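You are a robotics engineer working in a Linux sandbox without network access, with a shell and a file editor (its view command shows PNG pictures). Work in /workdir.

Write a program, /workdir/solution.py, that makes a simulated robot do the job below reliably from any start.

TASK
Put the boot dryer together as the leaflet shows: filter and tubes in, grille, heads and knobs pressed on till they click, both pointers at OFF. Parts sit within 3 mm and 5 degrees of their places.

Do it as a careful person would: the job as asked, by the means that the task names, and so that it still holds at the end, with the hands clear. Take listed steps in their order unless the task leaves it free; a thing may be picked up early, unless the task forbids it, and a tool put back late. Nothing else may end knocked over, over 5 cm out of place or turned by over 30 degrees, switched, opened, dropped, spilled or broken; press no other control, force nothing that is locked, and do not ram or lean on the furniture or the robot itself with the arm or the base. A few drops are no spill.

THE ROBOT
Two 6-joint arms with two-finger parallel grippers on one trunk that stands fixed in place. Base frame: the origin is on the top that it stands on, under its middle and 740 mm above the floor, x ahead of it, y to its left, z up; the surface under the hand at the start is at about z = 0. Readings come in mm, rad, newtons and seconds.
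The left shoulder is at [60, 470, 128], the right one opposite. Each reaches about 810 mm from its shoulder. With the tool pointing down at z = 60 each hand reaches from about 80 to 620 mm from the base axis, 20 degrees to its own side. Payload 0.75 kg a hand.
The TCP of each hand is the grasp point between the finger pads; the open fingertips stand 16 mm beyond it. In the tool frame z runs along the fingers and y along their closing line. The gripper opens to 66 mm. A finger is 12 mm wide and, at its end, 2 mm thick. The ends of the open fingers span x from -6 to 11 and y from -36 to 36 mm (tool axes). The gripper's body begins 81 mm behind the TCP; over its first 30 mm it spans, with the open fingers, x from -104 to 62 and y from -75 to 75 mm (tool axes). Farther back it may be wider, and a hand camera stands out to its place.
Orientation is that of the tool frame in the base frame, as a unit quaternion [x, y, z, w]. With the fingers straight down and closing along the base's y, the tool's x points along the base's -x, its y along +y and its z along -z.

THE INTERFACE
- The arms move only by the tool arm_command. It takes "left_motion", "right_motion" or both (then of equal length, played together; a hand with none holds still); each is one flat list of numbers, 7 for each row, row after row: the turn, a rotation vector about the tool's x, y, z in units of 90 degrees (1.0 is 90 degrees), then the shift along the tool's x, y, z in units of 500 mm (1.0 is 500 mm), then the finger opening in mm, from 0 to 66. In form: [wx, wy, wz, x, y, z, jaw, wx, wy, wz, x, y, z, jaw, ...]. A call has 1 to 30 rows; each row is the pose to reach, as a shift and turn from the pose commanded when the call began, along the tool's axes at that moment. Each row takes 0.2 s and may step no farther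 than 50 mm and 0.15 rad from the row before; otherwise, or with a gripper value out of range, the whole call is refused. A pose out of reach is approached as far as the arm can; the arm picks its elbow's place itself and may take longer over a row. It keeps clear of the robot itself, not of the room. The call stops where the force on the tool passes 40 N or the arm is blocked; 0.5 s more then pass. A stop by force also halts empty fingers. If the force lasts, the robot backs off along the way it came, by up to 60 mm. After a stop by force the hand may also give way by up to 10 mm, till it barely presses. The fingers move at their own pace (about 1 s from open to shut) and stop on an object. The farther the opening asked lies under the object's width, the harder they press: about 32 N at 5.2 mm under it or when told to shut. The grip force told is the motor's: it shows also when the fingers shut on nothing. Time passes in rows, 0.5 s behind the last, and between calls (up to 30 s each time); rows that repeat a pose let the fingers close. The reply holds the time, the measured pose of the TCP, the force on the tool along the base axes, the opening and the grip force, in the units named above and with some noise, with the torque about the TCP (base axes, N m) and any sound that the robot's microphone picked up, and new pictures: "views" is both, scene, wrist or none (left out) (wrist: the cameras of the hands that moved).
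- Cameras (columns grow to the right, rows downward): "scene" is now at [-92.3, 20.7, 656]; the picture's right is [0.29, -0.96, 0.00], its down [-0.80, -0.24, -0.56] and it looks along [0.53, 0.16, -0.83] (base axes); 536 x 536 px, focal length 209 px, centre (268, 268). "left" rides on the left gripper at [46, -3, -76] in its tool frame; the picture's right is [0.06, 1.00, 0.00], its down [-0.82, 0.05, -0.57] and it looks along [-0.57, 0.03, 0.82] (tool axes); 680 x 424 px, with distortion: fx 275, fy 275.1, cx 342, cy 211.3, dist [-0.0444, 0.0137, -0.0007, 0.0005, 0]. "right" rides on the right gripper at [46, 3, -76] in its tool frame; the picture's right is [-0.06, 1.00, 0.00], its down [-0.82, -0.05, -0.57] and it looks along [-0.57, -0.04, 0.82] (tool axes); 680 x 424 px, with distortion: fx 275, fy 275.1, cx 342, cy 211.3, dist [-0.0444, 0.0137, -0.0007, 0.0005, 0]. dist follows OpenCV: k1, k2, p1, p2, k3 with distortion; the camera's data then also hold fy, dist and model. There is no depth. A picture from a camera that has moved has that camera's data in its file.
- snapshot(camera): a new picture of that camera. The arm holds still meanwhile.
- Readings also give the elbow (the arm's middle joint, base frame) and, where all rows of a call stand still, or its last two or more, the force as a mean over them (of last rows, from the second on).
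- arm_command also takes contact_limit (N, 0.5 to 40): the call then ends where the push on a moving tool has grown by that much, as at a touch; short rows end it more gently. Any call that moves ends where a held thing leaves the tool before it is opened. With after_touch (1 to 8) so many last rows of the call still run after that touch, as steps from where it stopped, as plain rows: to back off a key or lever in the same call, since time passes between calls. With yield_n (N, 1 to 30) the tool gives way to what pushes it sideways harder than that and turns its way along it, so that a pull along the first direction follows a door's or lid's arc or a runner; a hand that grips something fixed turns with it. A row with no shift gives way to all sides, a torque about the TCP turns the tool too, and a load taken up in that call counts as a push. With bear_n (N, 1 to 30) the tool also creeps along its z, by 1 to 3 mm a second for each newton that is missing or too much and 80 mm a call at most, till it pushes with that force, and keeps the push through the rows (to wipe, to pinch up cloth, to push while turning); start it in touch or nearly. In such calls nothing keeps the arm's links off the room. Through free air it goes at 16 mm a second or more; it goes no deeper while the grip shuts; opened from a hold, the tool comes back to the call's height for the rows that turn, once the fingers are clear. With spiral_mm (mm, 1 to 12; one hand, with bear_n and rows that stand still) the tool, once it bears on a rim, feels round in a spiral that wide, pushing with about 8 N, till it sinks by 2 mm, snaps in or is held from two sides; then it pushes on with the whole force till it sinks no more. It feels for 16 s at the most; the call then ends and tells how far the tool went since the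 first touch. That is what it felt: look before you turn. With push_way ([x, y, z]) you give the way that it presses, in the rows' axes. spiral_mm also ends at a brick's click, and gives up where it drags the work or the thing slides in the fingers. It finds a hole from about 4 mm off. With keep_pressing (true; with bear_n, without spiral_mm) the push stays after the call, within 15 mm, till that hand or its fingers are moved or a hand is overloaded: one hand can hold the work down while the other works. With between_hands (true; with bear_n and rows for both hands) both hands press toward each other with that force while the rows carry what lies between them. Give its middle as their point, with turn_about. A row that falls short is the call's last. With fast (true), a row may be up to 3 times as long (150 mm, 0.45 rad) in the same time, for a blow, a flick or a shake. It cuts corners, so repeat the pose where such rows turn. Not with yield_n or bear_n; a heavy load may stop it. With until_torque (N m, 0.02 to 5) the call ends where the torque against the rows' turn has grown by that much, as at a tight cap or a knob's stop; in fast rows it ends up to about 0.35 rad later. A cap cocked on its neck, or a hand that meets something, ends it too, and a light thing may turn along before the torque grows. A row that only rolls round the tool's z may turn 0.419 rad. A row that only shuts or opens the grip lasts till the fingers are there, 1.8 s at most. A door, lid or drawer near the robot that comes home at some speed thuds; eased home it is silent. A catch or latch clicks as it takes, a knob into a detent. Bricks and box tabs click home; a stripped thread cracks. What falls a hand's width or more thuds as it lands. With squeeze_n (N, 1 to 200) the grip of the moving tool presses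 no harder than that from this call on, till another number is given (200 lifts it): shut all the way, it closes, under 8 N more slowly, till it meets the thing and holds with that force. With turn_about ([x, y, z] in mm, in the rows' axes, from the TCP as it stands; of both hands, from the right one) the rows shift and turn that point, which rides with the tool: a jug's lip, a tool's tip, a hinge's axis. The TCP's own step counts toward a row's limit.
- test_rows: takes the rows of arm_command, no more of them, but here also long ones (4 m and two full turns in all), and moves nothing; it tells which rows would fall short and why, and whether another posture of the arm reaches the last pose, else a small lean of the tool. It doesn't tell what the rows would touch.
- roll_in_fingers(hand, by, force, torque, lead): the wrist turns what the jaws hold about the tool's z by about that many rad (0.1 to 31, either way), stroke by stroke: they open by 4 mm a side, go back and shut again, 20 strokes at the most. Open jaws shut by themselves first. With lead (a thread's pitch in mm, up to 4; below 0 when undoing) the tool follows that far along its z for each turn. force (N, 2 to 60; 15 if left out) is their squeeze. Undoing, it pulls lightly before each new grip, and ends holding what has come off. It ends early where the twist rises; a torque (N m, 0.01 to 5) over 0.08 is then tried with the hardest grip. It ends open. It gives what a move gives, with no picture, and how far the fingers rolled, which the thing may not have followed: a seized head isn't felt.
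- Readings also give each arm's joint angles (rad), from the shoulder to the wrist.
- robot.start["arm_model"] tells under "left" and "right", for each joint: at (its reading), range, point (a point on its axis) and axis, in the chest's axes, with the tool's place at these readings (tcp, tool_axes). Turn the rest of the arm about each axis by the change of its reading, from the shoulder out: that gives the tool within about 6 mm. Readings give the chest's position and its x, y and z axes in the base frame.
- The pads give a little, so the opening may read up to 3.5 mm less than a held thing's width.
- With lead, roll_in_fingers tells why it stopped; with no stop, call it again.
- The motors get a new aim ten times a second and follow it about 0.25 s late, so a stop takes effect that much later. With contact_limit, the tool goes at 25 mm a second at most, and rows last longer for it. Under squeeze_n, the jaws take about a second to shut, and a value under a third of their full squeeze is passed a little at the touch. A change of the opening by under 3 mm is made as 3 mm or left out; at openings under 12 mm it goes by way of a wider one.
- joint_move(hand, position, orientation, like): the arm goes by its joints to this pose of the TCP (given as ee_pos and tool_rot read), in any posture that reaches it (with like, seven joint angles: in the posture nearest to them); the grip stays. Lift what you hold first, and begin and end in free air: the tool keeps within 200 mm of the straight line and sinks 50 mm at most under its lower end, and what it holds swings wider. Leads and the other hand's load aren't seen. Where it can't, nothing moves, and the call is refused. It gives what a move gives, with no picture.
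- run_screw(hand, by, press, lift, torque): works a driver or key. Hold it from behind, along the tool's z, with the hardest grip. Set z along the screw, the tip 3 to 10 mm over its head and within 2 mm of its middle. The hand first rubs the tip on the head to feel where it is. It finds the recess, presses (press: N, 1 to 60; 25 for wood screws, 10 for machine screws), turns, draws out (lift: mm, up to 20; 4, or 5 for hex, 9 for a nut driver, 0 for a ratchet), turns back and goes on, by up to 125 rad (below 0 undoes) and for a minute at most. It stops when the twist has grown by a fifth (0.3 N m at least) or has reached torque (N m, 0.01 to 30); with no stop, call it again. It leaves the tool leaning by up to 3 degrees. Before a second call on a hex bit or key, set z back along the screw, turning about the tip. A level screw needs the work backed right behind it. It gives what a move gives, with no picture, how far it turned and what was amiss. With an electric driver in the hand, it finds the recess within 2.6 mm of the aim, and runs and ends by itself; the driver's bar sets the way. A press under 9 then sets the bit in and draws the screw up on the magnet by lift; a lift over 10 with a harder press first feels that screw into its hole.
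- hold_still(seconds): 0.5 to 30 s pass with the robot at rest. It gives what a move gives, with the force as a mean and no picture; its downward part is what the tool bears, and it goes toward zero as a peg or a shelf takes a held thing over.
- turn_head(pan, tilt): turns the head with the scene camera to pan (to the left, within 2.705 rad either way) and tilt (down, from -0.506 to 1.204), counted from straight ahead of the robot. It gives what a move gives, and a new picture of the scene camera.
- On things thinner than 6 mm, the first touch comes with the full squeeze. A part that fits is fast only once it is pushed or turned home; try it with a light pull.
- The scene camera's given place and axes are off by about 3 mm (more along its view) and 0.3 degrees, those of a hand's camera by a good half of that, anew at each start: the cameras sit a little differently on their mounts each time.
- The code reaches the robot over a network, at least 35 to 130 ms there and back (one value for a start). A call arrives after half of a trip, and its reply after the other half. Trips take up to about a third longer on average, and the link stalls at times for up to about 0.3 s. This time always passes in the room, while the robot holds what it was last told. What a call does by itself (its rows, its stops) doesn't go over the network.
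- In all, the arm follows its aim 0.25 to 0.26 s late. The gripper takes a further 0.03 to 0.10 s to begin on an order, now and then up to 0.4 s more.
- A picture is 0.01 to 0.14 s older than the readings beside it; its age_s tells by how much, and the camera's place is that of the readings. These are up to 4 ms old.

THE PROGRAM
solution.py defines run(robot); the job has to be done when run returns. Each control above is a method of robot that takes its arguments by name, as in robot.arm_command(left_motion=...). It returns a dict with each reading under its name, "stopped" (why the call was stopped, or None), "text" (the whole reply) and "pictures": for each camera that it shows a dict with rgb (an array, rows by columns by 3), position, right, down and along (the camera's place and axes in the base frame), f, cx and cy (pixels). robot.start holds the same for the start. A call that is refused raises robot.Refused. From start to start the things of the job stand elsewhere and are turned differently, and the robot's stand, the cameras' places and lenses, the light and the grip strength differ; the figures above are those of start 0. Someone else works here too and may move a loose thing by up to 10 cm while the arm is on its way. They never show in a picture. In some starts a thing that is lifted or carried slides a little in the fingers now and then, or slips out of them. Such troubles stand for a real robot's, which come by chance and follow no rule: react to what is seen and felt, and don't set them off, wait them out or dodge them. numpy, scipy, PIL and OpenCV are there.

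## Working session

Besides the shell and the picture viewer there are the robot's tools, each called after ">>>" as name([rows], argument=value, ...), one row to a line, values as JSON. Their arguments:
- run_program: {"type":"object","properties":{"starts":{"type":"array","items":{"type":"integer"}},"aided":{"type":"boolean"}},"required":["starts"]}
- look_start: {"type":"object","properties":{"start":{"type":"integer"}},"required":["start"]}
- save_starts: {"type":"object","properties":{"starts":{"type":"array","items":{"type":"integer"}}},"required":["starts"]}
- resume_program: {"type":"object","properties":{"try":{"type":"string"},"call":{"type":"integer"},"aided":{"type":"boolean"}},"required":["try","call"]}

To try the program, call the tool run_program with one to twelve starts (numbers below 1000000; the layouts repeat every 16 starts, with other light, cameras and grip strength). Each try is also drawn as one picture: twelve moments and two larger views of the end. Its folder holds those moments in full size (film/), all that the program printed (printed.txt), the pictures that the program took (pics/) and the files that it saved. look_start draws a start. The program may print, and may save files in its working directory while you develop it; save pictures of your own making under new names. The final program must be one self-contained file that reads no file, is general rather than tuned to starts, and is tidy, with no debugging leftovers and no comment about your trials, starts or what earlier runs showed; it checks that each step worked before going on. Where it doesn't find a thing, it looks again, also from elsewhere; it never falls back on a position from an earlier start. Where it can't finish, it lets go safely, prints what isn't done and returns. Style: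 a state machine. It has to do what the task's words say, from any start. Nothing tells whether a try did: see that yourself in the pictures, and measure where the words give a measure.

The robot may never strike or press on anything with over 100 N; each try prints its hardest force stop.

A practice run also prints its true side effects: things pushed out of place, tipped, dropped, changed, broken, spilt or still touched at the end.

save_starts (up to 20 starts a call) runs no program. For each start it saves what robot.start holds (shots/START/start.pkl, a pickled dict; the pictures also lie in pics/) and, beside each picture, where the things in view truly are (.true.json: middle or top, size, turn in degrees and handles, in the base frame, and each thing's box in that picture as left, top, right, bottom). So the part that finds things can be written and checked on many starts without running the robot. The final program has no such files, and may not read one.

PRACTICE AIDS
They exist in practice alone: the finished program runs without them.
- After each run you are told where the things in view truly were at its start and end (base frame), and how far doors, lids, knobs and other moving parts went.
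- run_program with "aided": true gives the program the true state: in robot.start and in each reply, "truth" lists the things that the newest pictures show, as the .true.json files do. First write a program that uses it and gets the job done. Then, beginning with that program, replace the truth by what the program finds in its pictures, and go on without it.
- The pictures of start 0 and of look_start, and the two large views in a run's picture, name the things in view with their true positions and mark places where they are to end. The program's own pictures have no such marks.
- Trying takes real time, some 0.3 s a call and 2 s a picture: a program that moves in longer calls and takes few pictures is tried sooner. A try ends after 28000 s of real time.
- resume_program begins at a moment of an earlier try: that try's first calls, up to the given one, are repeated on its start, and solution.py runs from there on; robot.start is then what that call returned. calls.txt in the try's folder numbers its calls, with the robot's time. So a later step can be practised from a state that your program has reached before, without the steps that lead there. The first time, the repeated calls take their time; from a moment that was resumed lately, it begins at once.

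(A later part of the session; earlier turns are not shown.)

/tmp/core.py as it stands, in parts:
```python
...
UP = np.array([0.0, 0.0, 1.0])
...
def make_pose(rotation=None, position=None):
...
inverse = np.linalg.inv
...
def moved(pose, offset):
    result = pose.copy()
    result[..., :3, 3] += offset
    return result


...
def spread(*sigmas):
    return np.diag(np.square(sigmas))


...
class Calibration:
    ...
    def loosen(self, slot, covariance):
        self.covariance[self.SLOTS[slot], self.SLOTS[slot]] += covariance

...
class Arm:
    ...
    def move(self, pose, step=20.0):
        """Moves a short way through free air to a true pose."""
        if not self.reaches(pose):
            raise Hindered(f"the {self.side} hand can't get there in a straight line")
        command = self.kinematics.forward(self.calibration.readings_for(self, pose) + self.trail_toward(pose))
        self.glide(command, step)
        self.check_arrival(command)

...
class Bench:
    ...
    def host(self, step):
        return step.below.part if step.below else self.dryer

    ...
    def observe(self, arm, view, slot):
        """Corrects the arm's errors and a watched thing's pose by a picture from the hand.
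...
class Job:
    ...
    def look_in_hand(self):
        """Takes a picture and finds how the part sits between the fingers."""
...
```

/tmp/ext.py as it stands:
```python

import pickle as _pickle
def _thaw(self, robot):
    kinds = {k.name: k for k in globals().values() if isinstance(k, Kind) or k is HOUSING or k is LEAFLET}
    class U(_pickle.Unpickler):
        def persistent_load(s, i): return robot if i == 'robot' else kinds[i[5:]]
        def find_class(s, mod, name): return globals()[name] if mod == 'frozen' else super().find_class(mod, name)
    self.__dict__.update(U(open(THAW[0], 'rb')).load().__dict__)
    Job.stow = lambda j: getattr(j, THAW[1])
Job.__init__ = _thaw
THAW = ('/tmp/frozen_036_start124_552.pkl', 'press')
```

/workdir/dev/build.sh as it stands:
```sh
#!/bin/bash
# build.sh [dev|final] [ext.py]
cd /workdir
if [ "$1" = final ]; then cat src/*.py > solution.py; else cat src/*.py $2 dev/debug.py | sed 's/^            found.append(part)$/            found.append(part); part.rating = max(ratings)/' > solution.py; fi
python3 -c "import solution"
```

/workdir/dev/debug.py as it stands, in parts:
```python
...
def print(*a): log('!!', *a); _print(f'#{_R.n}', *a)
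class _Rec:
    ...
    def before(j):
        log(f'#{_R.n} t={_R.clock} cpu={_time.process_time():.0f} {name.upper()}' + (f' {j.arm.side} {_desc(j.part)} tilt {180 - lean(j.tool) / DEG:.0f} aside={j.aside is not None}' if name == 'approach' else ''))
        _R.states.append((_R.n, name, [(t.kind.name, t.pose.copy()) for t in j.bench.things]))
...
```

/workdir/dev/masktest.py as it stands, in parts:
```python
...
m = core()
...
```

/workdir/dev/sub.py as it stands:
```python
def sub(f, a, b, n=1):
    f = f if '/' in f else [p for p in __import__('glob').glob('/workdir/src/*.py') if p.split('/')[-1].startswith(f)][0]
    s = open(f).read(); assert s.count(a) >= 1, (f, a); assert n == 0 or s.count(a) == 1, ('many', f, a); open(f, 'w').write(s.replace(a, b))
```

```bash
cd /workdir && python3 - <<'E'
import sys; sys.path.insert(0,'dev')
from sub import sub
sub('c_', '''    telling = max(count - int(burnt_out.sum()), round(0.45 * count))
''', '''    telling = count - round(0.75 * burnt_out.sum())
''')
E
time python3 dev/falseacc.py 039_start144 left
```

```text
true, lowest:
   1041 boot tube [  0.27   0.57 321.   153.  ]
   803 boot tube [  0.41   0.71 274.   157.  ]
   708 dryer base [  0.42   0.5  195.   162.  ]
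   411 boot tube [  0.43   0.68 283.   179.  ]
   647 boot tube [  0.44   0.74 275.   164.  ]
   949 dryer base [  0.44   0.6  253.   187.  ]
   972 boot tube [  0.47   0.77 336.   204.  ]
   910 boot tube [  0.47   0.75 301.   190.  ]
   856 dryer base [  0.47   0.62 186.   142.  ]
   496 glove tube [  0.51   0.77 317.   211.  ]
   247 glove tube [  0.51   0.67 180.   137.  ]
   757 dryer base [  0.51   0.63 301.   243.  ]
   700 dryer base [  0.54   0.73 175.   128.  ]
   297 boot tube [  0.54   0.71 396.   299.  ]
false: 496 old>=.5 5 new>=.5 9
   292 glove tube [  0.6    0.7  254.    44.14]
   285 glove tube [  0.48   0.61 148.    69.23]
   292 glove tube [  0.52   0.58 196.    65.27]
   954 dryer base [  0.54   0.55 159.    36.03]
   345 boot tube [ 0.51  0.54 69.   37.12]
   247 glove tube [ 0.32  0.54 56.   44.62]
   208 glove tube [ 0.52  0.52 90.   62.52]
   279 glove tube [ 0.33  0.51 82.   39.5 ]
   972 boot tube [  0.34   0.51 178.    62.  ]
   285 glove tube [ 0.48  0.49 87.   39.51]
   972 boot tube [  0.32   0.49 174.    57.18]
   310 boot tube [  0.36   0.48 145.    39.4 ]
real	3m24.278s
user	3m21.475s
sys	0m2.888s
```

```bash
cd /workdir && cat src/e_arm.py; grep -n "#58[0-9]\|#59[0-9]\|^!!" runs/039_start145/trace.txt | head -40
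```

```text
# ---------------------------------------------------------------- where the hands truly are

class Calibration:
    """A Kalman filter over the errors of both arms and the poses of the dryer and of the part being watched.

    An arm's errors are its joint offsets, its sag, a shift of its base, its camera's mount, and a rest that
    fades as the hand travels.
    """
    REST = np.array([0.6] * 3 + [0.25 * DEG] * 3)
    ARM = np.r_[0.012, 0.012, 0.02, 0.05, 0.05, 0.05, 0.005, 0.012, 0.012, 0.012, 5, 5, 3, 1.2, 1.2, 1.5,
                0.004, 0.004, 0.004, REST]
    SLOTS = {"left": slice(0, 25), "right": slice(25, 50), "dryer": slice(50, 56), "part": slice(56, 62)}

    def __init__(self):
        self.state = np.zeros(62)
        self.covariance = spread(*self.ARM, *self.ARM, *np.ones(12))
        self.watched = {}

    def true_pose(self, arm, q, errors=None):
        errors = self.state[self.SLOTS[arm.side]] if errors is None else errors
        tool = arm.kinematics.forward(q + self.joint_errors(arm, q, errors))
        return moved(tool, errors[10:13]) @ from_twist(errors[13:19] + errors[19:])

    @staticmethod
    def joint_errors(arm, q, errors):
        return errors[:6] + np.r_[0, errors[6:10] * arm.kinematics.gravity(q), 0]

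    def readings_for(self, arm, pose):
        errors = self.state[self.SLOTS[arm.side]]
        true = q = arm.kinematics.solve(moved(pose @ inverse(from_twist(errors[13:19] + errors[19:])), -errors[10:13]))
        for _ in range(2):
            q = true - self.joint_errors(arm, q, errors)
        return q

    def travelled(self, arm, distance):
        rest = np.arange(62)[self.SLOTS[arm.side]][19:]
        kept = math.exp(-distance / 300)
        self.state[rest] *= kept
        self.covariance[rest] *= kept
        self.covariance[:, rest] *= kept
        self.covariance[rest, rest] += (1 - kept ** 2) * self.REST ** 2

    def forget(self, arm):
        self.reset(arm.side, spread(*self.ARM))

    def watch(self, slot, thing, covariance):
        """Starts afresh on a thing whose pose is known that well."""
        self.watched[slot] = thing
        self.reset(slot, covariance)

    def reset(self, slot, covariance):
        span = self.SLOTS[slot]
        self.state[span] = 0
        self.covariance[span] = 0
        self.covariance[:, span] = 0
        self.covariance[span, span] = covariance

    def loosen(self, slot, covariance):
        self.covariance[self.SLOTS[slot], self.SLOTS[slot]] += covariance

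    def expectation(self, arm, slot):
        """How the errors show as a twist of the watched thing, seen from the hand, and how large that may be."""
        span, pose = self.SLOTS[arm.side], self.watched[slot].pose
        errors = self.state[span]
        back = inverse(pose) @ self.true_pose(arm, arm.q)
        jacobian = np.zeros((6, 62))
        jacobian[:, self.SLOTS[slot]] = np.eye(6)
        jacobian[:, span] = np.array([to_twist(back @ inverse(self.true_pose(arm, arm.q, errors + nudge)) @ pose)
                                      for nudge in np.eye(25) * 1e-4]).T / 1e-4
        return jacobian, jacobian @ self.covariance @ jacobian.T

    def update(self, jacobian, expected, fit):
        gain = self.covariance @ jacobian.T @ inverse(expected)
        self.state += gain @ fit.twist
        self.covariance -= gain @ (expected - fit.covariance) @ gain.T
        self.covariance = (self.covariance + self.covariance.T) / 2
        for slot, thing in self.watched.items():
            thing.pose = thing.pose @ from_twist(self.state[self.SLOTS[slot]])
            self.state[self.SLOTS[slot]] = 0


# ---------------------------------------------------------------- moving an arm

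OPEN = 66.0
PAD = 8.0


class Hindered(Exception):
    """The work can't go on as planned."""


class Slipped(Hindered):
    """The held part has left the fingers."""


class Arm:
    """One arm. Its soft joints trail the command by their sag and by their friction, which both are allowed for."""
    SAG = np.array([0, 0.008, 0, 0, 0.004, 0])
    FRICTION = np.array([0.0025, 0.008, 0.005, 0.001, 0.002, 0.002])
    STIFFNESS = np.array([270, 270, 270, 90, 90, 90]) * 1000.0

    def __init__(self, robot, side, calibration):
        self.robot, self.side, self.calibration = robot, side, calibration
        start = robot.start
        self.kinematics = Kinematics(start["arm_model"][side], np.round(start["chest position"]))
        self.q = None
        self.read(start)
        self.command = self.reading.copy()
        self.drag = np.zeros(6)
        self.jaw = min(self.gap, OPEN)
        self.clicked = self.calibrated = False
        self.rest = self.kinematics.solve(shift(300, self.kinematics.shoulder[1] * 1.1, 350) @ spin(1, math.pi))
        self.view = View(start["pictures"][side])
        self.mount = inverse(self.reading) @ self.view.pose

    def read(self, reply):
        side, before = self.side, self.q
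        self.reading = make_pose(Rotation.from_quat(reply[side + "_tool_rot"]).as_matrix(), reply[side + "_ee_pos"])
        self.q = self.kinematics.solve(self.reading)
        self.gap = reply[side + "_finger_gap"]
        self.force = np.array(reply[side + "_contact_force"])
        if before is not None:
            self.calibration.travelled(self, 1 + np.abs(self.q - before) @ (300, 300, 300, 100, 100, 50))

    @property
    def pose(self):
        return self.calibration.true_pose(self, self.q)

    @property
    def parked(self):
        return np.abs(self.q - self.rest).max() < 0.2

    def margin(self, q):
        """How far true joint angles are from the limits that the plans keep to."""
        return self.kinematics.margin(q - self.calibration.state[Calibration.SLOTS[self.side]][:6])

    def play(self, poses, **options):
        """Commands the poses, one for each row, in the readings' own frame."""
        for first in range(0, len(poses), 30):
            batch, rows = poses[first:first + 30], []
            trail = self.kinematics.solve(self.command) - self.q - self.drag
            for pose in batch:
                twist = to_twist(inverse(self.command) @ pose)
                rows += [*(twist[3:] / (math.pi / 2)), *(twist[:3] / 500), self.jaw]
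            reply = self.robot.arm_command(**{self.side + "_motion": [float(value) for value in rows]}, **options)
            self.read(reply)
            for sound in re.findall(r"\b(snap|pop)\b", "".join(re.findall("heard:.*", reply["text"]))):
                self.clicked = sound == "snap"
            for change in np.diff(self.kinematics.solve(np.array([self.command, *batch])), axis=0):
                self.drag = np.clip(self.drag + change, -self.FRICTION, self.FRICTION)
            self.command = batch[-1]
            if "now the measured one" in reply["text"]:
                self.command = self.reading.copy()
            elif "out of reach" in reply["text"]:
                self.command = self.kinematics.forward(self.q + trail + self.drag)
            if reply["stopped"] and "left the tool" in reply["stopped"]:
                raise Slipped("the part slipped out of the fingers")
            if reply["stopped"]:
                raise Hindered(f"the {self.side} arm was stopped: {reply['stopped']}")

    def check_arrival(self, command):
        """A stretched arm may hang well below its command in free air, so that counts for less."""
        x, y, z = (self.kinematics.forward(self.q - self.SAG + self.drag) - command)[:3, 3]
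        if math.hypot(x, y, max(z, -0.55 * z)) > 19:
            raise Hindered(f"the {self.side} arm is held up")

    def glide(self, goal, step=20.0, rest=1):
        """Takes the command along a straight line."""
        twist = to_twist(inverse(self.command) @ goal)
        count = max(1, math.ceil(max(np.linalg.norm(twist[:3]) / step, np.linalg.norm(twist[3:]) / 0.1)))
        self.play([self.command @ from_twist(twist * (row + 1) / count) for row in range(count)] + [goal] * rest)

    def travel(self, route):
        """Runs through joint readings on straight lines in joint space, easing in and out at each."""
        poses, start = [], self.kinematics.solve(self.command)
        for goal in route:
            goal, count = goal - self.SAG + self.FRICTION * np.sign(goal - start), 1
            while True:
                share = np.linspace(0, 1, count + 1)
                share -= 0.6 * np.sin(2 * math.pi * share) / (2 * math.pi)
                leg = self.kinematics.forward(start + share[:, None] * (goal - start))
                steps = inverse(leg[:-1]) @ leg[1:]
                if (np.linalg.norm(steps[:, :3, 3], axis=1).max() < 32 and np.abs(goal - start).max() / count < 0.12
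                        and Rotation.from_matrix(steps[:, :3, :3]).magnitude().max() < 0.13):
                    break
                count += 1
            poses += [*leg[1:], leg[-1]]
            start = goal
        self.play(poses)
        self.check_arrival(poses[-1])

    def trail_toward(self, pose):
        """How far the joints will trail their command on the way to a true pose."""
        way = self.calibration.readings_for(self, pose) - self.q
        turnover = (self.FRICTION * np.sign(way) - self.drag) * np.minimum(np.abs(way) / 0.005, 1)
        return self.kinematics.solve(self.command) - self.q + turnover

    def reaches(self, pose):
        """Whether the hand can go to a true pose in a straight line."""
        goal = self.calibration.readings_for(self, pose)
        return (lean(inverse(self.pose) @ pose) < 0.5 and np.abs(goal - self.q).max() < 1.2
                and self.kinematics.margin(goal) > -0.25)

    def move(self, pose, step=20.0):
        """Moves a short way through free air to a true pose."""
        if not self.reaches(pose):
            raise Hindered(f"the {self.side} hand can't get there in a straight line")
        command = self.kinematics.forward(self.calibration.readings_for(self, pose) + self.trail_toward(pose))
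        self.glide(command, step)
        self.check_arrival(command)

    def settle(self, pose, point, across, tries=5):
        """Moves to a true pose and corrects till a point of the tool's frame is that near its place, sideways."""
        for _ in range(tries):
            self.move(pose)
            miss = apply(self.pose, point) - apply(pose, point)
            if np.hypot(*miss[:2]) < across and abs(miss[2]) < 1.5:
                break

    def push(self, pose, trail, force):
        """Aims at a true pose with the trail of free air, and loads the joints so that the pads press straight down."""
        goal = self.calibration.readings_for(self, pose)
        heights = (self.kinematics.forward(goal + 1e-4 * np.eye(7, 6, -1)) @ (0, 0, PAD, 1))[:, 2]
        torque = -force * (heights[1:] - heights[0]) / 1e-4
        self.glide(self.kinematics.forward(goal + trail + torque / self.STIFFNESS), step=6)

    def relax(self):
        """Takes the command back to where the arm is, so that it presses on nothing."""
        self.glide(self.kinematics.forward(self.q - self.SAG), step=8)
        self.drag[:] = 0

    def set_jaw(self, opening):
        self.jaw = opening
        self.play([self.command], squeeze_n=200)

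    def ease_grip(self):
        """Lets the fingers press so lightly, till they are next set, that they can slide along what they hold."""
        self.play([self.command] * 2, squeeze_n=2)

    def look(self):
        self.view = view = View(self.robot.snapshot(camera=self.side)["pictures"][self.side])
        self.reading = view.pose @ inverse(self.mount)
        self.q = self.kinematics.solve(self.reading)
        view.pose = self.pose @ self.mount
        view.cover_fingers(self.mount, self.gap)
        return view


599:   settled [ 0.3  1.2 -0.9] [ 0.   0.2 -0.2] #581
600:   settled [-0.2  0.6 -0.1] [-0.1  0.  -0.1] #584
601:#585 t=894.6 cpu=76 LIFT
602:   #587 fit boot head: m=0.91 n=86 s=0.44 d=[-0.4  0.7  0.9] [ 0.3 -0.3 -0. ]
603:   #587 fit boot head: m=0.92 n=86 s=0.45 d=[-0.4  0.7  0.9] [ 0.3 -0.4 -0. ]
605:#587 t=896.0 cpu=76 CARRY
606:   #590 fit boot head: m=0.95 n=86 s=0.52 d=[ 0.2 -0.3  0.3] [-0.5 -0.4  0. ]
607:   #590 fit boot head: m=0.94 n=86 s=0.52 d=[ 0.2 -0.3  0.3] [-0.5 -0.4  0. ]
609:   #590 fit boot tube: m=0.31 n=220 s=0.13 d=[ 0.4 -0.4 -0.3] [ 0.7  1.4 -0. ]
610:   #590 fit boot tube: m=0.38 n=220 s=0.17 d=[ 8.1 -5.1 -0.9] [-0.7 -0.7 -0. ]
611:   #591 fit-scene dryer base: m=0.74 n=150 s=0.43 d=[-2.7  1.5  0. ] [-0.   0.   0.2]
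613:!! carry: the boot tube isn't where it was
614:#591 t=910.1 cpu=78 RECOVER
615:#593 t=913.9 cpu=78 SURVEY
616:   #596 fit-scene dryer base: m=0.70 n=250 s=0.41 d=[-2.4  1.7  0. ] [-0.   0.   0.3]
617:#596 t=922.8 cpu=78 PUT_ASIDE
618:   #598 fit boot head: m=0.87 n=86 s=0.44 d=[-0.1  0.5 -0.3] [ 0.7  0.3 -0. ]
619:   #598 fit boot head: m=0.88 n=86 s=0.44 d=[-0.1  0.5 -0.3] [ 0.7  0.3 -0. ]
641:!! choose: no boot tube is to be seen
718:!! The boot dryer is put together.
```

```bash
cd /workdir && cat > dev/still.py <<'E'
import sys; sys.path.insert(0,'/workdir/dev')
from showtest import *
out = []
for d in sorted(glob.glob('/workdir/runs/03[69]_*')):
    R = Run(os.path.basename(d)); st = R.log[0][2]
    mount = {c: m.inverse(m.make_pose(m.Rotation.from_quat(st[c + '_tool_rot']).as_matrix(), st[c + '_ee_pos'])) @ m.make_pose(np.array([st['pictures'][c][k] for k in ('right', 'down', 'along')]).T, st['pictures'][c]['position']) for c in ('left', 'right')}
    for n, (name, kw, r) in enumerate(R.log):
        if name == 'snapshot' and kw['camera'] != 'scene' and R.log[n - 1][0] == 'arm_command':
            c = kw['camera']; p = r['pictures'][c]; q = R.log[n - 1][2]
            P = m.make_pose(np.array([p[k] for k in ('right', 'down', 'along')]).T, p['position']) @ m.inverse(mount[c])
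            dd = P[:3, 3] - q[c + '_ee_pos']
            out.append((np.linalg.norm(dd), os.path.basename(d), n, dd, p.get('age_s'), len(R.log[n-1][1][c + '_motion']) // 7 if c + '_motion' in R.log[n-1][1] else 0))
out.sort(key=lambda o: -o[0]); print(len(out), np.percentile([o[0] for o in out], [50, 90, 99, 99.9]))
for o in out[:12]: print(o)
print([o for o in out if o[1] == '039_start145' and o[2] == 590])
E
python3 dev/still.py
```

```text
2449 [0.87 1.57 2.41 2.71]
(np.float64(3.057790867815974), '039_start139', 498, array([ 2.97,  0.29, -0.67]), 0.045, 4)
(np.float64(3.0067619557651764), '039_start145', 614, array([ 0.4 , -1.93,  2.27]), 0.11, 20)
(np.float64(2.724390404178866), '039_start139', 360, array([ 1.77,  1.42, -1.51]), 0.025, 30)
(np.float64(2.698865792952524), '036_start132', 198, array([ 2.27, -1.44, -0.18]), 0.028, 7)
(np.float64(2.67625803680395), '036_start125', 432, array([-2.07,  1.28, -1.11]), 0.056, 2)
(np.float64(2.676252580081531), '039_start139', 491, array([ 2.4 ,  0.16, -1.17]), 0.026, 3)
(np.float64(2.663208059126646), '039_start139', 488, array([ 2.34,  0.44, -1.19]), 0.022, 11)
(np.float64(2.650896886462352), '039_start139', 267, array([ 1.88,  1.47, -1.17]), 0.023, 27)
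(np.float64(2.647001909099958), '039_start143', 408, array([-1.5 ,  1.72, -1.33]), 0.02, 11)
(np.float64(2.621773418570843), '039_start143', 430, array([-1.53,  1.96, -0.85]), 0.023, 4)
(np.float64(2.573881294873786), '036_start125', 429, array([-1.97,  1.49, -0.73]), 0.055, 13)
(np.float64(2.569315570842705), '036_start132', 156, array([ 2.02, -1.34, -0.85]), 0.016, 2)
[(np.float64(1.0001308695880538), '039_start145', 590, array([0.98, 0.18, 0.03]), 0.13, 30)]
```

```bash
cd /workdir && python3 - <<'E'
import sys; sys.path.insert(0,'dev')
from sub import sub
sub('h_', '''            self.calibration.loosen(self.host_slot, spread(5, 5, 0.1, 0.001, 0.001, 0.02))
            seen = bench.observe(arm, view, self.host_slot)
''', '''            self.calibration.loosen(self.host_slot, spread(5, 5, 0.1, 0.001, 0.001, 0.02))
            arm.move(moved(arm.pose, 10 * UP))
            seen = bench.observe(arm, self.look_in_hand(), self.host_slot)
''')
E
dev/build.sh dev; ls shots | tr '\n' ' '
```

```text
0 1 10 11 12 13 14 15 16 17 18 19 2 20 200 201 202 203 204 205 206 207 208 209 21 210 211 212 213 214 215 216 217 218 219 22 23 24 25 26 27 28 29 3 30 31 33 39 4 40 5 56 6 7 8 9 
```

>>> save_starts(starts=[300,301,302,303,304,305,306,307,308,309,310,311,312,313,314,315,316,317,318,319])

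```text
shots/300: start.pkl, pics/000_scene.true.json, pics/000_right.true.json, pics/000_left.true.json
shots/301: start.pkl, pics/000_scene.true.json, pics/000_right.true.json, pics/000_left.true.json
shots/302: start.pkl, pics/000_scene.true.json, pics/000_right.true.json, pics/000_left.true.json
shots/303: start.pkl, pics/000_scene.true.json, pics/000_right.true.json, pics/000_left.true.json
shots/304: start.pkl, pics/000_scene.true.json, pics/000_right.true.json, pics/000_left.true.json
shots/305: start.pkl, pics/000_scene.true.json, pics/000_right.true.json, pics/000_left.true.json
shots/306: start.pkl, pics/000_scene.true.json, pics/000_right.true.json, pics/000_left.true.json
shots/307: start.pkl, pics/000_scene.true.json, pics/000_right.true.json, pics/000_left.true.json
shots/308: start.pkl, pics/000_scene.true.json, pics/000_right.true.json, pics/000_left.true.json
shots/309: start.pkl, pics/000_scene.true.json, pics/000_right.true.json, pics/000_left.true.json
shots/310: start.pkl, pics/000_scene.true.json, pics/000_right.true.json, pics/000_left.true.json
shots/311: start.pkl, pics/000_scene.true.json, pics/000_right.true.json, pics/000_left.true.json
shots/312: start.pkl, pics/000_scene.true.json, pics/000_right.true.json, pics/000_left.true.json
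shots/313: start.pkl, pics/000_scene.true.json, pics/000_right.true.json, pics/000_left.true.json
shots/314: start.pkl, pics/000_scene.true.json, pics/000_right.true.json, pics/000_left.true.json
shots/315: start.pkl, pics/000_scene.true.json, pics/000_right.true.json, pics/000_left.true.json
shots/316: start.pkl, pics/000_scene.true.json, pics/000_right.true.json, pics/000_left.true.json
shots/317: start.pkl, pics/000_scene.true.json, pics/000_right.true.json, pics/000_left.true.json
shots/318: start.pkl, pics/000_scene.true.json, pics/000_right.true.json, pics/000_left.true.json
shots/319: start.pkl, pics/000_scene.true.json, pics/000_right.true.json, pics/000_left.true.json
```

>>> save_starts(starts=[320,321,322,323,324,325,326,327,328,329,330,331,332,333,334,335,336,337,338,339])

```text
shots/320: start.pkl, pics/000_scene.true.json, pics/000_right.true.json, pics/000_left.true.json
shots/321: start.pkl, pics/000_scene.true.json, pics/000_right.true.json, pics/000_left.true.json
shots/322: start.pkl, pics/000_scene.true.json, pics/000_right.true.json, pics/000_left.true.json
shots/323: start.pkl, pics/000_scene.true.json, pics/000_right.true.json, pics/000_left.true.json
shots/324: start.pkl, pics/000_scene.true.json, pics/000_right.true.json, pics/000_left.true.json
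shots/325: start.pkl, pics/000_scene.true.json, pics/000_right.true.json, pics/000_left.true.json
shots/326: start.pkl, pics/000_scene.true.json, pics/000_right.true.json, pics/000_left.true.json
shots/327: start.pkl, pics/000_scene.true.json, pics/000_right.true.json, pics/000_left.true.json
shots/328: start.pkl, pics/000_scene.true.json, pics/000_right.true.json, pics/000_left.true.json
shots/329: start.pkl, pics/000_scene.true.json, pics/000_right.true.json, pics/000_left.true.json
shots/330: start.pkl, pics/000_scene.true.json, pics/000_right.true.json, pics/000_left.true.json
shots/331: start.pkl, pics/000_scene.true.json, pics/000_right.true.json, pics/000_left.true.json
shots/332: start.pkl, pics/000_scene.true.json, pics/000_right.true.json, pics/000_left.true.json
shots/333: start.pkl, pics/000_scene.true.json, pics/000_right.true.json, pics/000_left.true.json
shots/334: start.pkl, pics/000_scene.true.json, pics/000_right.true.json, pics/000_left.true.json
shots/335: start.pkl, pics/000_scene.true.json, pics/000_right.true.json, pics/000_left.true.json
shots/336: start.pkl, pics/000_scene.true.json, pics/000_right.true.json, pics/000_left.true.json
shots/337: start.pkl, pics/000_scene.true.json, pics/000_right.true.json, pics/000_left.true.json
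shots/338: start.pkl, pics/000_scene.true.json, pics/000_right.true.json, pics/000_left.true.json
shots/339: start.pkl, pics/000_scene.true.json, pics/000_right.true.json, pics/000_left.true.json
```

```bash
cd /workdir && cat > dev/bright.py <<'E'
import glob, os, cv2, numpy as np, sys
rows = []
for d in glob.glob('shots/*') + glob.glob('runs/03[469]_*'):
    r = [os.path.basename(d)]
    for c in ('scene', 'left', 'right'):
        f = sorted(glob.glob(f'{d}/pics/0*0_{c}.png'))
        if not f: break
        im = cv2.imread(f[0]).astype(np.float32); g = im.mean(2)
        if c != 'scene': g = g[:130]; im = im[:130]
        sharp = np.percentile(np.abs(cv2.Laplacian(cv2.GaussianBlur(g, (0, 0), 0.7), -1)), 99)
        noise = np.median(np.abs(g - cv2.medianBlur(g, 3))) * 1.48; noise = np.abs(g - cv2.GaussianBlur(g, (0, 0), 1)); noise = np.percentile(noise, 50)
        r += [np.median(g), (im.min(2) > 230).mean() * 100, noise]
    else: rows.append(r)
rows = [r for r in rows if not r[0].isdigit() or int(r[0]) >= int(sys.argv[1])]
A = np.array([r[1:] for r in rows]); print(len(A), np.round(np.median(A, 0), 1))
for j, n in enumerate(['scene med', 'scene sat', 'scene noise', 'left med', 'left sat', 'left noise', 'right med', 'right sat', 'right noise']):
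    o = np.argsort(-A[:, j]); print(n, 'hi', [(rows[i][0][-3:], round(float(A[i, j]), 1)) for i in o[:6]], *(['lo', [(rows[i][0][-3:], round(float(A[i, j]), 1)) for i in o[-4:]]] if 'med' in n else []))
E
python3 dev/bright.py 200
```

```text
96 [1.073e+02 1.000e-01 1.000e+00 1.252e+02 0.000e+00 6.000e-01 1.245e+02
 0.000e+00 6.000e-01]
scene med hi [('135', 169.7), ('211', 166.7), ('120', 151.0), ('208', 133.0), ('156', 132.7), ('303', 132.3)] lo [('319', 84.7), ('323', 83.3), ('126', 83.0), ('334', 51.0)]
scene sat hi [('211', 8.7), ('120', 3.3), ('114', 1.3), ('312', 1.0), ('139', 1.0), ('156', 0.8)]
scene noise hi [('203', 1.7), ('211', 1.7), ('315', 1.7), ('140', 1.6), ('126', 1.6), ('132', 1.6)]
left med hi [('144', 231.7), ('206', 196.7), ('113', 183.0), ('214', 179.0), ('330', 165.7), ('114', 160.3)] lo [('215', 97.0), ('210', 94.3), ('301', 93.7), ('307', 83.3)]
left sat hi [('144', 34.9), ('216', 4.7), ('120', 4.2), ('136', 2.2), ('214', 1.2), ('312', 1.0)]
left noise hi [('312', 1.4), ('204', 1.4), ('120', 1.3), ('330', 1.3), ('339', 1.2), ('326', 1.2)]
right med hi [('124', 188.7), ('312', 186.7), ('211', 178.7), ('316', 178.3), ('120', 177.0), ('156', 173.7)] lo [('320', 94.7), ('145', 93.0), ('301', 92.3), ('215', 85.7)]
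right sat hi [('330', 0.8), ('214', 0.3), ('303', 0.2), ('310', 0.2), ('139', 0.2), ('203', 0.2)]
right noise hi [('203', 1.3), ('330', 1.3), ('127', 1.2), ('209', 1.2), ('327', 1.2), ('326', 1.2)]
```

>>> run_program(starts=[144,211,206,214,216,334,307,312,330,215,203,301])

```text
start 144: the program ran to its end; ended at 855 s after 602 calls; force stops 0; side effects: none; picture: runs/043_start144/film.png
truly, at the start (base frame, mm): dryer base middle [438.0, 13.0, 44.0], turned -92.0 degrees; air filter middle [209.0, 228.0, 11.0], turned 125.0 degrees; boot tube middle [352.0, 393.0, 83.0], turned 51.0 degrees; boot tube middle [412.0, 269.0, 83.0], turned 98.0 degrees; glove tube middle [326.0, 319.0, 55.0], turned -92.0 degrees; glove tube middle [293.0, 238.0, 55.0], turned -90.0 degrees; filter grille middle [257.0, -7.0, 14.0], turned -120.0 degrees; heat knob middle [304.0, -85.0, 11.0], turned 12.0 degrees; timer knob middle [272.0, -186.0, 11.0], turned -135.0 degrees; boot head middle [211.0, 138.0, 25.0], turned -123.0 degrees; boot head middle [271.0, 396.0, 25.0], turned 120.0 degrees; glove head middle [86.0, -184.0, 23.0], turned 52.0 degrees; glove head middle [125.0, -52.0, 23.0], turned 101.0 degrees; leaflet middle [655.0, 50.0, 133.0], turned -92.0 degrees
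truly, at the end (base frame, mm): dryer base middle [438.0, 13.0, 44.0], turned -92.0 degrees; boot tube middle [486.0, 71.0, 149.0], turned 14.0 degrees; boot tube middle [481.0, -49.0, 149.0], turned -164.0 degrees; glove tube middle [448.0, 136.0, 121.0], turned -166.0 degrees; glove tube middle [438.0, -111.0, 121.0], turned 145.0 degrees; filter grille middle [402.0, 14.0, 80.0], turned -104.0 degrees; heat knob middle [395.0, 83.0, 77.0], turned -93.0 degrees; timer knob middle [389.0, -53.0, 77.0], turned -92.0 degrees; boot head middle [481.0, -49.0, 240.0], turned -144.0 degrees; boot head middle [486.0, 71.0, 240.0], turned -164.0 degrees; glove head middle [438.0, -111.0, 183.0], turned 8.0 degrees; glove head middle [448.0, 137.0, 183.0], turned 146.0 degrees
#602 The boot dryer is put together.
calls 602 cpu 61

start 211: the program ran to its end; ended at 1201 s after 728 calls; force stops 0; side effects: none; picture: runs/043_start211/film.png
truly, at the start (base frame, mm): dryer base middle [409.0, 42.0, 44.0], turned -90.0 degrees; air filter middle [273.0, 184.0, 11.0], turned 108.0 degrees; boot tube middle [197.0, 471.0, 83.0], turned -168.0 degrees; boot tube middle [403.0, 245.0, 83.0], turned -102.0 degrees; glove tube middle [293.0, 434.0, 55.0], turned 82.0 degrees; glove tube middle [366.0, 322.0, 55.0], turned -41.0 degrees; filter grille middle [257.0, 58.0, 14.0], turned 30.0 degrees; heat knob middle [254.0, -43.0, 11.0], turned -75.0 degrees; timer knob middle [202.0, -159.0, 11.0], turned -122.0 degrees; boot head middle [155.0, 211.0, 25.0], turned -72.0 degrees; boot head middle [254.0, 303.0, 25.0], turned -47.0 degrees; glove head middle [172.0, -240.0, 23.0], turned -52.0 degrees; glove head middle [160.0, 13.0, 23.0],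 turned -77.0 degrees; leaflet middle [641.0, 123.0, 133.0], turned -96.0 degrees
truly, at the end (base frame, mm): dryer base middle [409.0, 42.0, 44.0], turned -90.0 degrees; boot tube middle [453.0, 103.0, 149.0], turned -95.0 degrees; boot tube middle [454.0, -18.0, 149.0], turned -67.0 degrees; glove tube middle [412.0, 167.0, 121.0], turned -99.0 degrees; glove tube middle [415.0, -82.0, 121.0], turned 40.0 degrees; filter grille middle [373.0, 42.0, 80.0], turned 24.0 degrees; heat knob middle [362.0, 110.0, 77.0], turned -87.0 degrees; timer knob middle [363.0, -26.0, 77.0], turned -88.0 degrees; boot head middle [453.0, 103.0, 240.0], turned -161.0 degrees; boot head middle [454.0, -18.0, 240.0], turned 104.0 degrees; glove head middle [415.0, -82.0, 183.0], turned 52.0 degrees; glove head middle [412.0, 167.0, 183.0], turned -47.0 degrees
#276 approach: the glove tube isn't where it was
#598 carry: the part slipped out of the fingers
#728 The boot dryer is put together.
calls 728 cpu 105

start 206: the program ran to its end; ended at 788 s after 537 calls; force stops 0; side effects: none; picture: runs/043_start206/film.png
truly, at the start (base frame, mm): dryer base middle [400.0, 113.0, 44.0], turned -91.0 degrees; air filter middle [146.0, 269.0, 11.0], turned -97.0 degrees; boot tube middle [339.0, 413.0, 83.0], turned 56.0 degrees; boot tube middle [449.0, 338.0, 83.0], turned 1.0 degrees; glove tube middle [271.0, 383.0, 55.0], turned 73.0 degrees; glove tube middle [227.0, 198.0, 55.0], turned 58.0 degrees; filter grille middle [256.0, 80.0, 14.0], turned 88.0 degrees; heat knob middle [98.0, -40.0, 11.0], turned 77.0 degrees; timer knob middle [165.0, -117.0, 11.0], turned -167.0 degrees; boot head middle [78.0, 184.0, 25.0], turned -8.0 degrees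; boot head middle [35.0, 273.0, 25.0], turned -93.0 degrees; glove head middle [214.0, -53.0, 23.0], turned 14.0 degrees; glove head middle [124.0, 84.0, 23.0], turned -157.0 degrees
truly, at the end (base frame, mm): dryer base middle [400.0, 113.0, 44.0], turned -91.0 degrees; boot tube middle [444.0, 52.0, 149.0], turned 48.0 degrees; boot tube middle [447.0, 172.0, 149.0], turned -5.0 degrees; glove tube middle [408.0, 237.0, 121.0], turned -16.0 degrees; glove tube middle [403.0, -11.0, 121.0], turned 70.0 degrees; filter grille middle [364.0, 114.0, 80.0], turned 46.0 degrees; heat knob middle [355.0, 182.0, 77.0], turned -91.0 degrees; timer knob middle [353.0, 46.0, 77.0], turned -89.0 degrees; boot head middle [444.0, 52.0, 240.0], turned 171.0 degrees; boot head middle [447.0, 172.0, 240.0], turned 92.0 degrees; glove head middle [407.0, 237.0, 184.0], turned 36.0 degrees; glove head middle [403.0, -11.0, 183.0], turned 149.0 degrees
#537 The boot dryer is put together.
calls 537 cpu 62

start 214: the program ran to its end; ended at 910 s after 590 calls; force stops 0; side effects: none; picture: runs/043_start214/film.png
truly, at the start (base frame, mm): dryer base middle [431.0, 46.0, 44.0], turned -90.0 degrees; air filter middle [236.0, 188.0, 11.0], turned -54.0 degrees; boot tube middle [315.0, 479.0, 83.0], turned -80.0 degrees; boot tube middle [380.0, 303.0, 83.0], turned -79.0 degrees; glove tube middle [268.0, 329.0, 55.0], turned 137.0 degrees; glove tube middle [166.0, 188.0, 55.0], turned 46.0 degrees; filter grille middle [254.0, 37.0, 14.0], turned -111.0 degrees; heat knob middle [121.0, 26.0, 11.0], turned 163.0 degrees; timer knob middle [163.0, -108.0, 11.0], turned 40.0 degrees; boot head middle [129.0, 108.0, 25.0], turned -120.0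 degrees; boot head middle [157.0, 315.0, 25.0], turned -49.0 degrees; glove head middle [262.0, -178.0, 23.0], turned -118.0 degrees; glove head middle [276.0, -93.0, 23.0], turned -62.0 degrees; leaflet middle [641.0, 70.0, 133.0], turned -89.0 degrees
truly, at the end (base frame, mm): dryer base middle [431.0, 46.0, 44.0], turned -90.0 degrees; boot tube middle [475.0, -15.0, 149.0], turned 167.0 degrees; boot tube middle [476.0, 105.0, 149.0], turned -98.0 degrees; glove tube middle [436.0, 170.0, 121.0], turned 138.0 degrees; glove tube middle [435.0, -78.0, 121.0], turned 19.0 degrees; filter grille middle [395.0, 46.0, 80.0], turned -106.0 degrees; heat knob middle [385.0, 114.0, 77.0], turned -91.0 degrees; timer knob middle [384.0, -22.0, 77.0], turned -91.0 degrees; boot head middle [475.0, -15.0, 240.0], turned 150.0 degrees; boot head middle [476.0, 105.0, 240.0], turned 88.0 degrees; glove head middle [435.0, -78.0, 183.0], turned -174.0 degrees; glove head middle [436.0, 170.0, 183.0], turned -55.0 degrees
#590 The boot dryer is put together.
calls 590 cpu 69

start 216: the program ran to its end; ended at 961 s after 626 calls; force stops 0; side effects: none; picture: runs/043_start216/film.png
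truly, at the start (base frame, mm): dryer base middle [372.0, 100.0, 44.0], turned -82.0 degrees; air filter middle [63.0, 226.0, 11.0], turned -128.0 degrees; boot tube middle [258.0, 341.0, 20.0], turned -145.0 degrees; boot tube middle [433.0, 339.0, 83.0], turned 18.0 degrees; glove tube middle [324.0, 438.0, 16.0], turned -67.0 degrees; glove tube middle [364.0, 355.0, 55.0], turned -80.0 degrees; filter grille middle [81.0, 70.0, 14.0], turned -91.0 degrees; heat knob middle [121.0, -49.0, 11.0], turned -71.0 degrees; timer knob middle [215.0, -61.0, 11.0], turned 21.0 degrees; boot head middle [212.0, 236.0, 25.0], turned -80.0 degrees; boot head middle [215.0, 316.0, 25.0], turned -2.0 degrees; glove head middle [215.0, -221.0, 23.0], turned -143.0 degrees; glove head middle [201.0, 136.0, 23.0], turned 172.0 degrees
truly, at the end (base frame, mm): dryer base middle [372.0, 100.0, 44.0], turned -82.0 degrees; air filter middle [337.0, 95.0, 77.0], turned -162.0 degrees; boot tube middle [425.0, 46.0, 149.0], turned -108.0 degrees; boot tube middle [409.0, 165.0, 149.0], turned 7.0 degrees; glove tube middle [394.0, -23.0, 121.0], turned -50.0 degrees; glove tube middle [361.0, 223.0, 121.0], turned -91.0 degrees; filter grille middle [337.0, 95.0, 80.0], turned -52.0 degrees; heat knob middle [318.0, 161.0, 77.0], turned -83.0 degrees; timer knob middle [336.0, 26.0, 77.0], turned -82.0 degrees; boot head middle [425.0, 46.0, 240.0], turned -163.0 degrees; boot head middle [409.0, 164.0, 241.0], turned 83.0 degrees; glove head middle [393.0, -23.0, 184.0], turned -132.0 degrees; glove head middle [360.0, 223.0, 183.0], turned -162.0 degrees
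#104 approach: the heat knob isn't where it was
#626 The boot dryer is put together.
calls 626 cpu 80

start 334: the program ran to its end; ended at 960 s after 621 calls; force stops 0; side effects: none; picture: runs/043_start334/film.png
truly, at the start (base frame, mm): dryer base middle [400.0, 113.0, 44.0], turned -91.0 degrees; air filter middle [146.0, 269.0, 11.0], turned -97.0 degrees; boot tube middle [339.0, 413.0, 83.0], turned 56.0 degrees; boot tube middle [449.0, 338.0, 83.0], turned 1.0 degrees; glove tube middle [271.0, 383.0, 55.0], turned 73.0 degrees; glove tube middle [227.0, 198.0, 55.0], turned 58.0 degrees; filter grille middle [256.0, 80.0, 14.0], turned 88.0 degrees; heat knob middle [98.0, -40.0, 11.0], turned 77.0 degrees; timer knob middle [165.0, -117.0, 11.0], turned -167.0 degrees; boot head middle [78.0, 184.0, 25.0], turned -8.0 degrees; boot head middle [35.0, 273.0, 25.0], turned -93.0 degrees; glove head middle [214.0, -53.0, 23.0], turned 14.0 degrees; glove head middle [124.0, 84.0, 23.0], turned -157.0 degrees
truly, at the end (base frame, mm): dryer base middle [400.0, 113.0, 44.0], turned -91.0 degrees; boot tube middle [444.0, 52.0, 149.0], turned 41.0 degrees; boot tube middle [446.0, 172.0, 149.0], turned -31.0 degrees; glove tube middle [408.0, 237.0, 121.0], turned -10.0 degrees; glove tube middle [403.0, -12.0, 121.0], turned 74.0 degrees; filter grille middle [364.0, 114.0, 80.0], turned 46.0 degrees; heat knob middle [355.0, 182.0, 77.0], turned -91.0 degrees; timer knob middle [353.0, 46.0, 77.0], turned -91.0 degrees; boot head middle [444.0, 52.0, 240.0], turned 164.0 degrees; boot head middle [446.0, 172.0, 240.0], turned 80.0 degrees; glove head middle [407.0, 237.0, 184.0], turned 51.0 degrees; glove head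 middle [403.0, -12.0, 183.0], turned 154.0 degrees
#543 approach: the boot head isn't where it was
#621 The boot dryer is put together.
calls 621 cpu 78

start 307: the program ran to its end; ended at 1241 s after 736 calls; force stops 0; side effects: none; picture: runs/043_start307/film.png
truly, at the start (base frame, mm): dryer base middle [409.0, 42.0, 44.0], turned -90.0 degrees; air filter middle [273.0, 184.0, 11.0], turned 108.0 degrees; boot tube middle [197.0, 471.0, 83.0], turned -168.0 degrees; boot tube middle [403.0, 245.0, 83.0], turned -102.0 degrees; glove tube middle [293.0, 434.0, 55.0], turned 82.0 degrees; glove tube middle [366.0, 322.0, 55.0], turned -41.0 degrees; filter grille middle [257.0, 58.0, 14.0], turned 30.0 degrees; heat knob middle [254.0, -43.0, 11.0], turned -75.0 degrees; timer knob middle [202.0, -159.0, 11.0], turned -122.0 degrees; boot head middle [155.0, 211.0, 25.0], turned -72.0 degrees; boot head middle [254.0, 303.0, 25.0], turned -47.0 degrees; glove head middle [172.0, -240.0, 23.0], turned -52.0 degrees; glove head middle [160.0, 13.0, 23.0], turned -77.0 degrees; leaflet middle [641.0, 123.0, 133.0], turned -96.0 degrees
truly, at the end (base frame, mm): dryer base middle [409.0, 42.0, 44.0], turned -90.0 degrees; boot tube middle [453.0, 103.0, 149.0], turned -91.0 degrees; boot tube middle [454.0, -17.0, 149.0], turned -6.0 degrees; glove tube middle [413.0, 167.0, 121.0], turned -102.0 degrees; glove tube middle [415.0, -82.0, 121.0], turned -109.0 degrees; filter grille middle [373.0, 42.0, 80.0], turned 37.0 degrees; heat knob middle [362.0, 110.0, 77.0], turned -88.0 degrees; timer knob middle [363.0, -26.0, 77.0], turned -89.0 degrees; boot head middle [453.0, 103.0, 240.0], turned -161.0 degrees; boot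 head middle [454.0, -17.0, 240.0], turned -166.0 degrees; glove head middle [415.0, -82.0, 183.0], turned 51.0 degrees; glove head middle [413.0, 167.0, 184.0], turned -50.0 degrees
#246 carry: the part slipped out of the fingers
#347 stroke: the part slipped out of the fingers
#416 lift: the fingers are empty
#608 carry: the part slipped out of the fingers
#736 The boot dryer is put together.
calls 736 cpu 104

start 312: the program ran to its end; ended at 961 s after 632 calls; force stops 0; side effects: none; picture: runs/043_start312/film.png
truly, at the start (base frame, mm): dryer base middle [372.0, 100.0, 44.0], turned -82.0 degrees; air filter middle [63.0, 226.0, 11.0], turned -128.0 degrees; boot tube middle [258.0, 341.0, 20.0], turned -145.0 degrees; boot tube middle [433.0, 339.0, 83.0], turned 18.0 degrees; glove tube middle [324.0, 438.0, 16.0], turned -67.0 degrees; glove tube middle [364.0, 355.0, 55.0], turned -80.0 degrees; filter grille middle [81.0, 70.0, 14.0], turned -91.0 degrees; heat knob middle [121.0, -49.0, 11.0], turned -71.0 degrees; timer knob middle [215.0, -61.0, 11.0], turned 21.0 degrees; boot head middle [212.0, 236.0, 25.0], turned -80.0 degrees; boot head middle [215.0, 316.0, 25.0], turned -2.0 degrees; glove head middle [215.0, -221.0, 23.0], turned -143.0 degrees; glove head middle [201.0, 136.0, 23.0], turned 172.0 degrees
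truly, at the end (base frame, mm): dryer base middle [372.0, 100.0, 44.0], turned -82.0 degrees; boot tube middle [425.0, 47.0, 149.0], turned 124.0 degrees; boot tube middle [409.0, 166.0, 149.0], turned 7.0 degrees; glove tube middle [394.0, -23.0, 121.0], turned -37.0 degrees; glove tube middle [361.0, 224.0, 121.0], turned -90.0 degrees; filter grille middle [337.0, 95.0, 80.0], turned -43.0 degrees; heat knob middle [318.0, 161.0, 77.0], turned -83.0 degrees; timer knob middle [336.0, 26.0, 77.0], turned -83.0 degrees; boot head middle [425.0, 47.0, 240.0], turned -162.0 degrees; boot head middle [409.0, 166.0, 240.0], turned -132.0 degrees; glove head middle [394.0, -23.0, 183.0], turned -106.0 degrees; glove head middle [361.0, 223.0, 183.0], turned -172.0 degrees
#167 approach: the timer knob isn't where it was
#632 The boot dryer is put together.
calls 632 cpu 72

start 330: the program ran to its end; ended at 793 s after 568 calls; force stops 0; side effects: none; picture: runs/043_start330/film.png
truly, at the start (base frame, mm): dryer base middle [361.0, 88.0, 44.0], turned -91.0 degrees; air filter middle [44.0, 193.0, 11.0], turned 8.0 degrees; boot tube middle [287.0, 490.0, 83.0], turned 126.0 degrees; boot tube middle [431.0, 310.0, 83.0], turned 124.0 degrees; glove tube middle [333.0, 415.0, 55.0], turned -91.0 degrees; glove tube middle [206.0, 264.0, 55.0], turned -89.0 degrees; filter grille middle [195.0, 85.0, 14.0], turned -93.0 degrees; heat knob middle [185.0, -43.0, 11.0], turned -52.0 degrees; timer knob middle [277.0, -158.0, 11.0], turned -28.0 degrees; boot head middle [107.0, 108.0, 25.0], turned -142.0 degrees; boot head middle [214.0, 357.0, 25.0], turned 176.0 degrees; glove head middle [245.0, -269.0, 23.0], turned -48.0 degrees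; glove head middle [117.0, -21.0, 23.0], turned -156.0 degrees; leaflet middle [587.0, 140.0, 133.0], turned -92.0 degrees
truly, at the end (base frame, mm): dryer base middle [361.0, 88.0, 44.0], turned -91.0 degrees; boot tube middle [405.0, 27.0, 149.0], turned 83.0 degrees; boot tube middle [408.0, 147.0, 149.0], turned 103.0 degrees; glove tube middle [364.0, -37.0, 121.0], turned 136.0 degrees; glove tube middle [370.0, 212.0, 121.0], turned -71.0 degrees; filter grille middle [325.0, 89.0, 80.0], turned -88.0 degrees; heat knob middle [317.0, 157.0, 77.0], turned -90.0 degrees; timer knob middle [314.0, 21.0, 77.0], turned -92.0 degrees; boot head middle [408.0, 147.0, 240.0], turned -100.0 degrees; boot head middle [405.0, 27.0, 240.0], turned -93.0 degrees; glove head middle [364.0, -37.0, 183.0], turned 4.0 degrees; glove head middle [369.0, 212.0, 183.0], turned -116.0 degrees
#568 The boot dryer is put together.
calls 568 cpu 63

start 215: the program ran to its end; ended at 724 s after 537 calls; force stops 0; side effects: none; picture: runs/043_start215/film.png
truly, at the start (base frame, mm): dryer base middle [253.0, 66.0, 44.0], turned -128.0 degrees; air filter middle [294.0, 334.0, 11.0], turned 39.0 degrees; boot tube middle [543.0, 462.0, 83.0], turned 177.0 degrees; boot tube middle [422.0, 223.0, 83.0], turned -154.0 degrees; glove tube middle [357.0, 264.0, 55.0], turned 74.0 degrees; glove tube middle [363.0, 371.0, 55.0], turned 85.0 degrees; filter grille middle [130.0, 242.0, 14.0], turned -138.0 degrees; heat knob middle [32.0, 93.0, 11.0], turned -176.0 degrees; timer knob middle [-25.0, 202.0, 11.0], turned 143.0 degrees; boot head middle [189.0, 297.0, 25.0], turned -124.0 degrees; boot head middle [350.0, 492.0, 25.0], turned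 -144.0 degrees; glove head middle [-95.0, 146.0, 23.0], turned -128.0 degrees; glove head middle [52.0, 182.0, 23.0], turned -133.0 degrees; leaflet middle [531.0, -461.0, 133.0], turned 45.0 degrees
truly, at the end (base frame, mm): dryer base middle [253.0, 66.0, 44.0], turned -128.0 degrees; air filter middle [224.0, 89.0, 77.0], turned -30.0 degrees; boot tube middle [252.0, -8.0, 149.0], turned 108.0 degrees; boot tube middle [325.0, 87.0, 149.0], turned -180.0 degrees; glove tube middle [181.0, -35.0, 121.0], turned 44.0 degrees; glove tube middle [332.0, 162.0, 121.0], turned -8.0 degrees; filter grille middle [224.0, 88.0, 80.0], turned -50.0 degrees; heat knob middle [257.0, 148.0, 77.0], turned -126.0 degrees; timer knob middle [175.0, 41.0, 77.0], turned -128.0 degrees; boot head middle [252.0, -8.0, 240.0], turned -13.0 degrees; boot head middle [325.0, 87.0, 240.0], turned 161.0 degrees; glove head middle [181.0, -35.0, 183.0], turned -87.0 degrees; glove head middle [332.0, 162.0, 184.0], turned -137.0 degrees; leaflet middle [531.0, -461.0, 133.0], turned 45.0 degrees
#537 The boot dryer is put together.
calls 537 cpu 58

start 203: the program ran to its end; ended at 884 s after 606 calls; force stops 0; side effects: none; picture: runs/043_start203/film.png
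truly, at the start (base frame, mm): dryer base middle [435.0, 41.0, 44.0], turned -100.0 degrees; air filter middle [257.0, 196.0, 11.0], turned -16.0 degrees; boot tube middle [486.0, 402.0, 83.0], turned -114.0 degrees; boot tube middle [397.0, 272.0, 83.0], turned -14.0 degrees; glove tube middle [332.0, 343.0, 55.0], turned -9.0 degrees; glove tube middle [268.0, 310.0, 55.0], turned -44.0 degrees; filter grille middle [264.0, 108.0, 14.0], turned -76.0 degrees; heat knob middle [272.0, -133.0, 11.0], turned -27.0 degrees; timer knob middle [171.0, -140.0, 11.0], turned 95.0 degrees; boot head middle [164.0, 160.0, 25.0], turned -172.0 degrees; boot head middle [88.0, 272.0, 25.0], turned -77.0 degrees; glove head middle [127.0, -63.0, 23.0], turned -115.0 degrees; glove head middle [197.0, -31.0, 23.0], turned -84.0 degrees; leaflet middle [669.0, 61.0, 133.0], turned -89.0 degrees
truly, at the end (base frame, mm): dryer base middle [435.0, 41.0, 44.0], turned -100.0 degrees; boot tube middle [489.0, 92.0, 149.0], turned -141.0 degrees; boot tube middle [469.0, -25.0, 149.0], turned 75.0 degrees; glove tube middle [418.0, -82.0, 121.0], turned 49.0 degrees; glove tube middle [461.0, 162.0, 121.0], turned -47.0 degrees; filter grille middle [399.0, 47.0, 80.0], turned -67.0 degrees; heat knob middle [401.0, 116.0, 77.0], turned -101.0 degrees; timer knob middle [378.0, -18.0, 77.0], turned -100.0 degrees; boot head middle [469.0, -25.0, 240.0], turned 112.0 degrees; boot head middle [489.0, 92.0, 240.0], turned -129.0 degrees; glove head middle [418.0, -82.0, 183.0], turned -120.0 degrees; glove head middle [461.0, 162.0, 183.0], turned -39.0 degrees
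#606 The boot dryer is put together.
calls 606 cpu 77

start 301: the program ran to its end; ended at 946 s after 649 calls; force stops 0; side effects: none; picture: runs/043_start301/film.png
truly, at the start (base frame, mm): dryer base middle [431.0, 14.0, 44.0], turned -89.0 degrees; air filter middle [199.0, 273.0, 11.0], turned -50.0 degrees; boot tube middle [429.0, 462.0, 83.0], turned -173.0 degrees; boot tube middle [422.0, 335.0, 83.0], turned -27.0 degrees; glove tube middle [291.0, 298.0, 55.0], turned -25.0 degrees; glove tube middle [455.0, 231.0, 55.0], turned -130.0 degrees; filter grille middle [181.0, 90.0, 14.0], turned -15.0 degrees; heat knob middle [216.0, -137.0, 11.0], turned 64.0 degrees; timer knob middle [285.0, -102.0, 11.0], turned -114.0 degrees; boot head middle [283.0, 102.0, 25.0], turned 77.0 degrees; boot head middle [221.0, 374.0, 25.0], turned -83.0 degrees; glove head middle [227.0, -246.0, 23.0], turned -126.0 degrees; glove head middle [285.0, -19.0, 23.0], turned -126.0 degrees; leaflet middle [664.0, -4.0, 133.0], turned -90.0 degrees
truly, at the end (base frame, mm): dryer base middle [431.0, 14.0, 44.0], turned -89.0 degrees; boot tube middle [476.0, 75.0, 149.0], turned 149.0 degrees; boot tube middle [478.0, -45.0, 149.0], turned 61.0 degrees; glove tube middle [439.0, -109.0, 121.0], turned -144.0 degrees; glove tube middle [434.0, 139.0, 121.0], turned 118.0 degrees; filter grille middle [395.0, 14.0, 80.0], turned -32.0 degrees; heat knob middle [384.0, 81.0, 77.0], turned -89.0 degrees; timer knob middle [387.0, -55.0, 77.0], turned -88.0 degrees; boot head middle [478.0, -45.0, 240.0], turned 83.0 degrees; boot head middle [476.0, 75.0, 240.0], turned 152.0 degrees; glove head middle [439.0, -109.0, 184.0], turned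 -95.0 degrees; glove head middle [434.0, 138.0, 184.0], turned -130.0 degrees
#649 The boot dryer is put together.
calls 649 cpu 70
```

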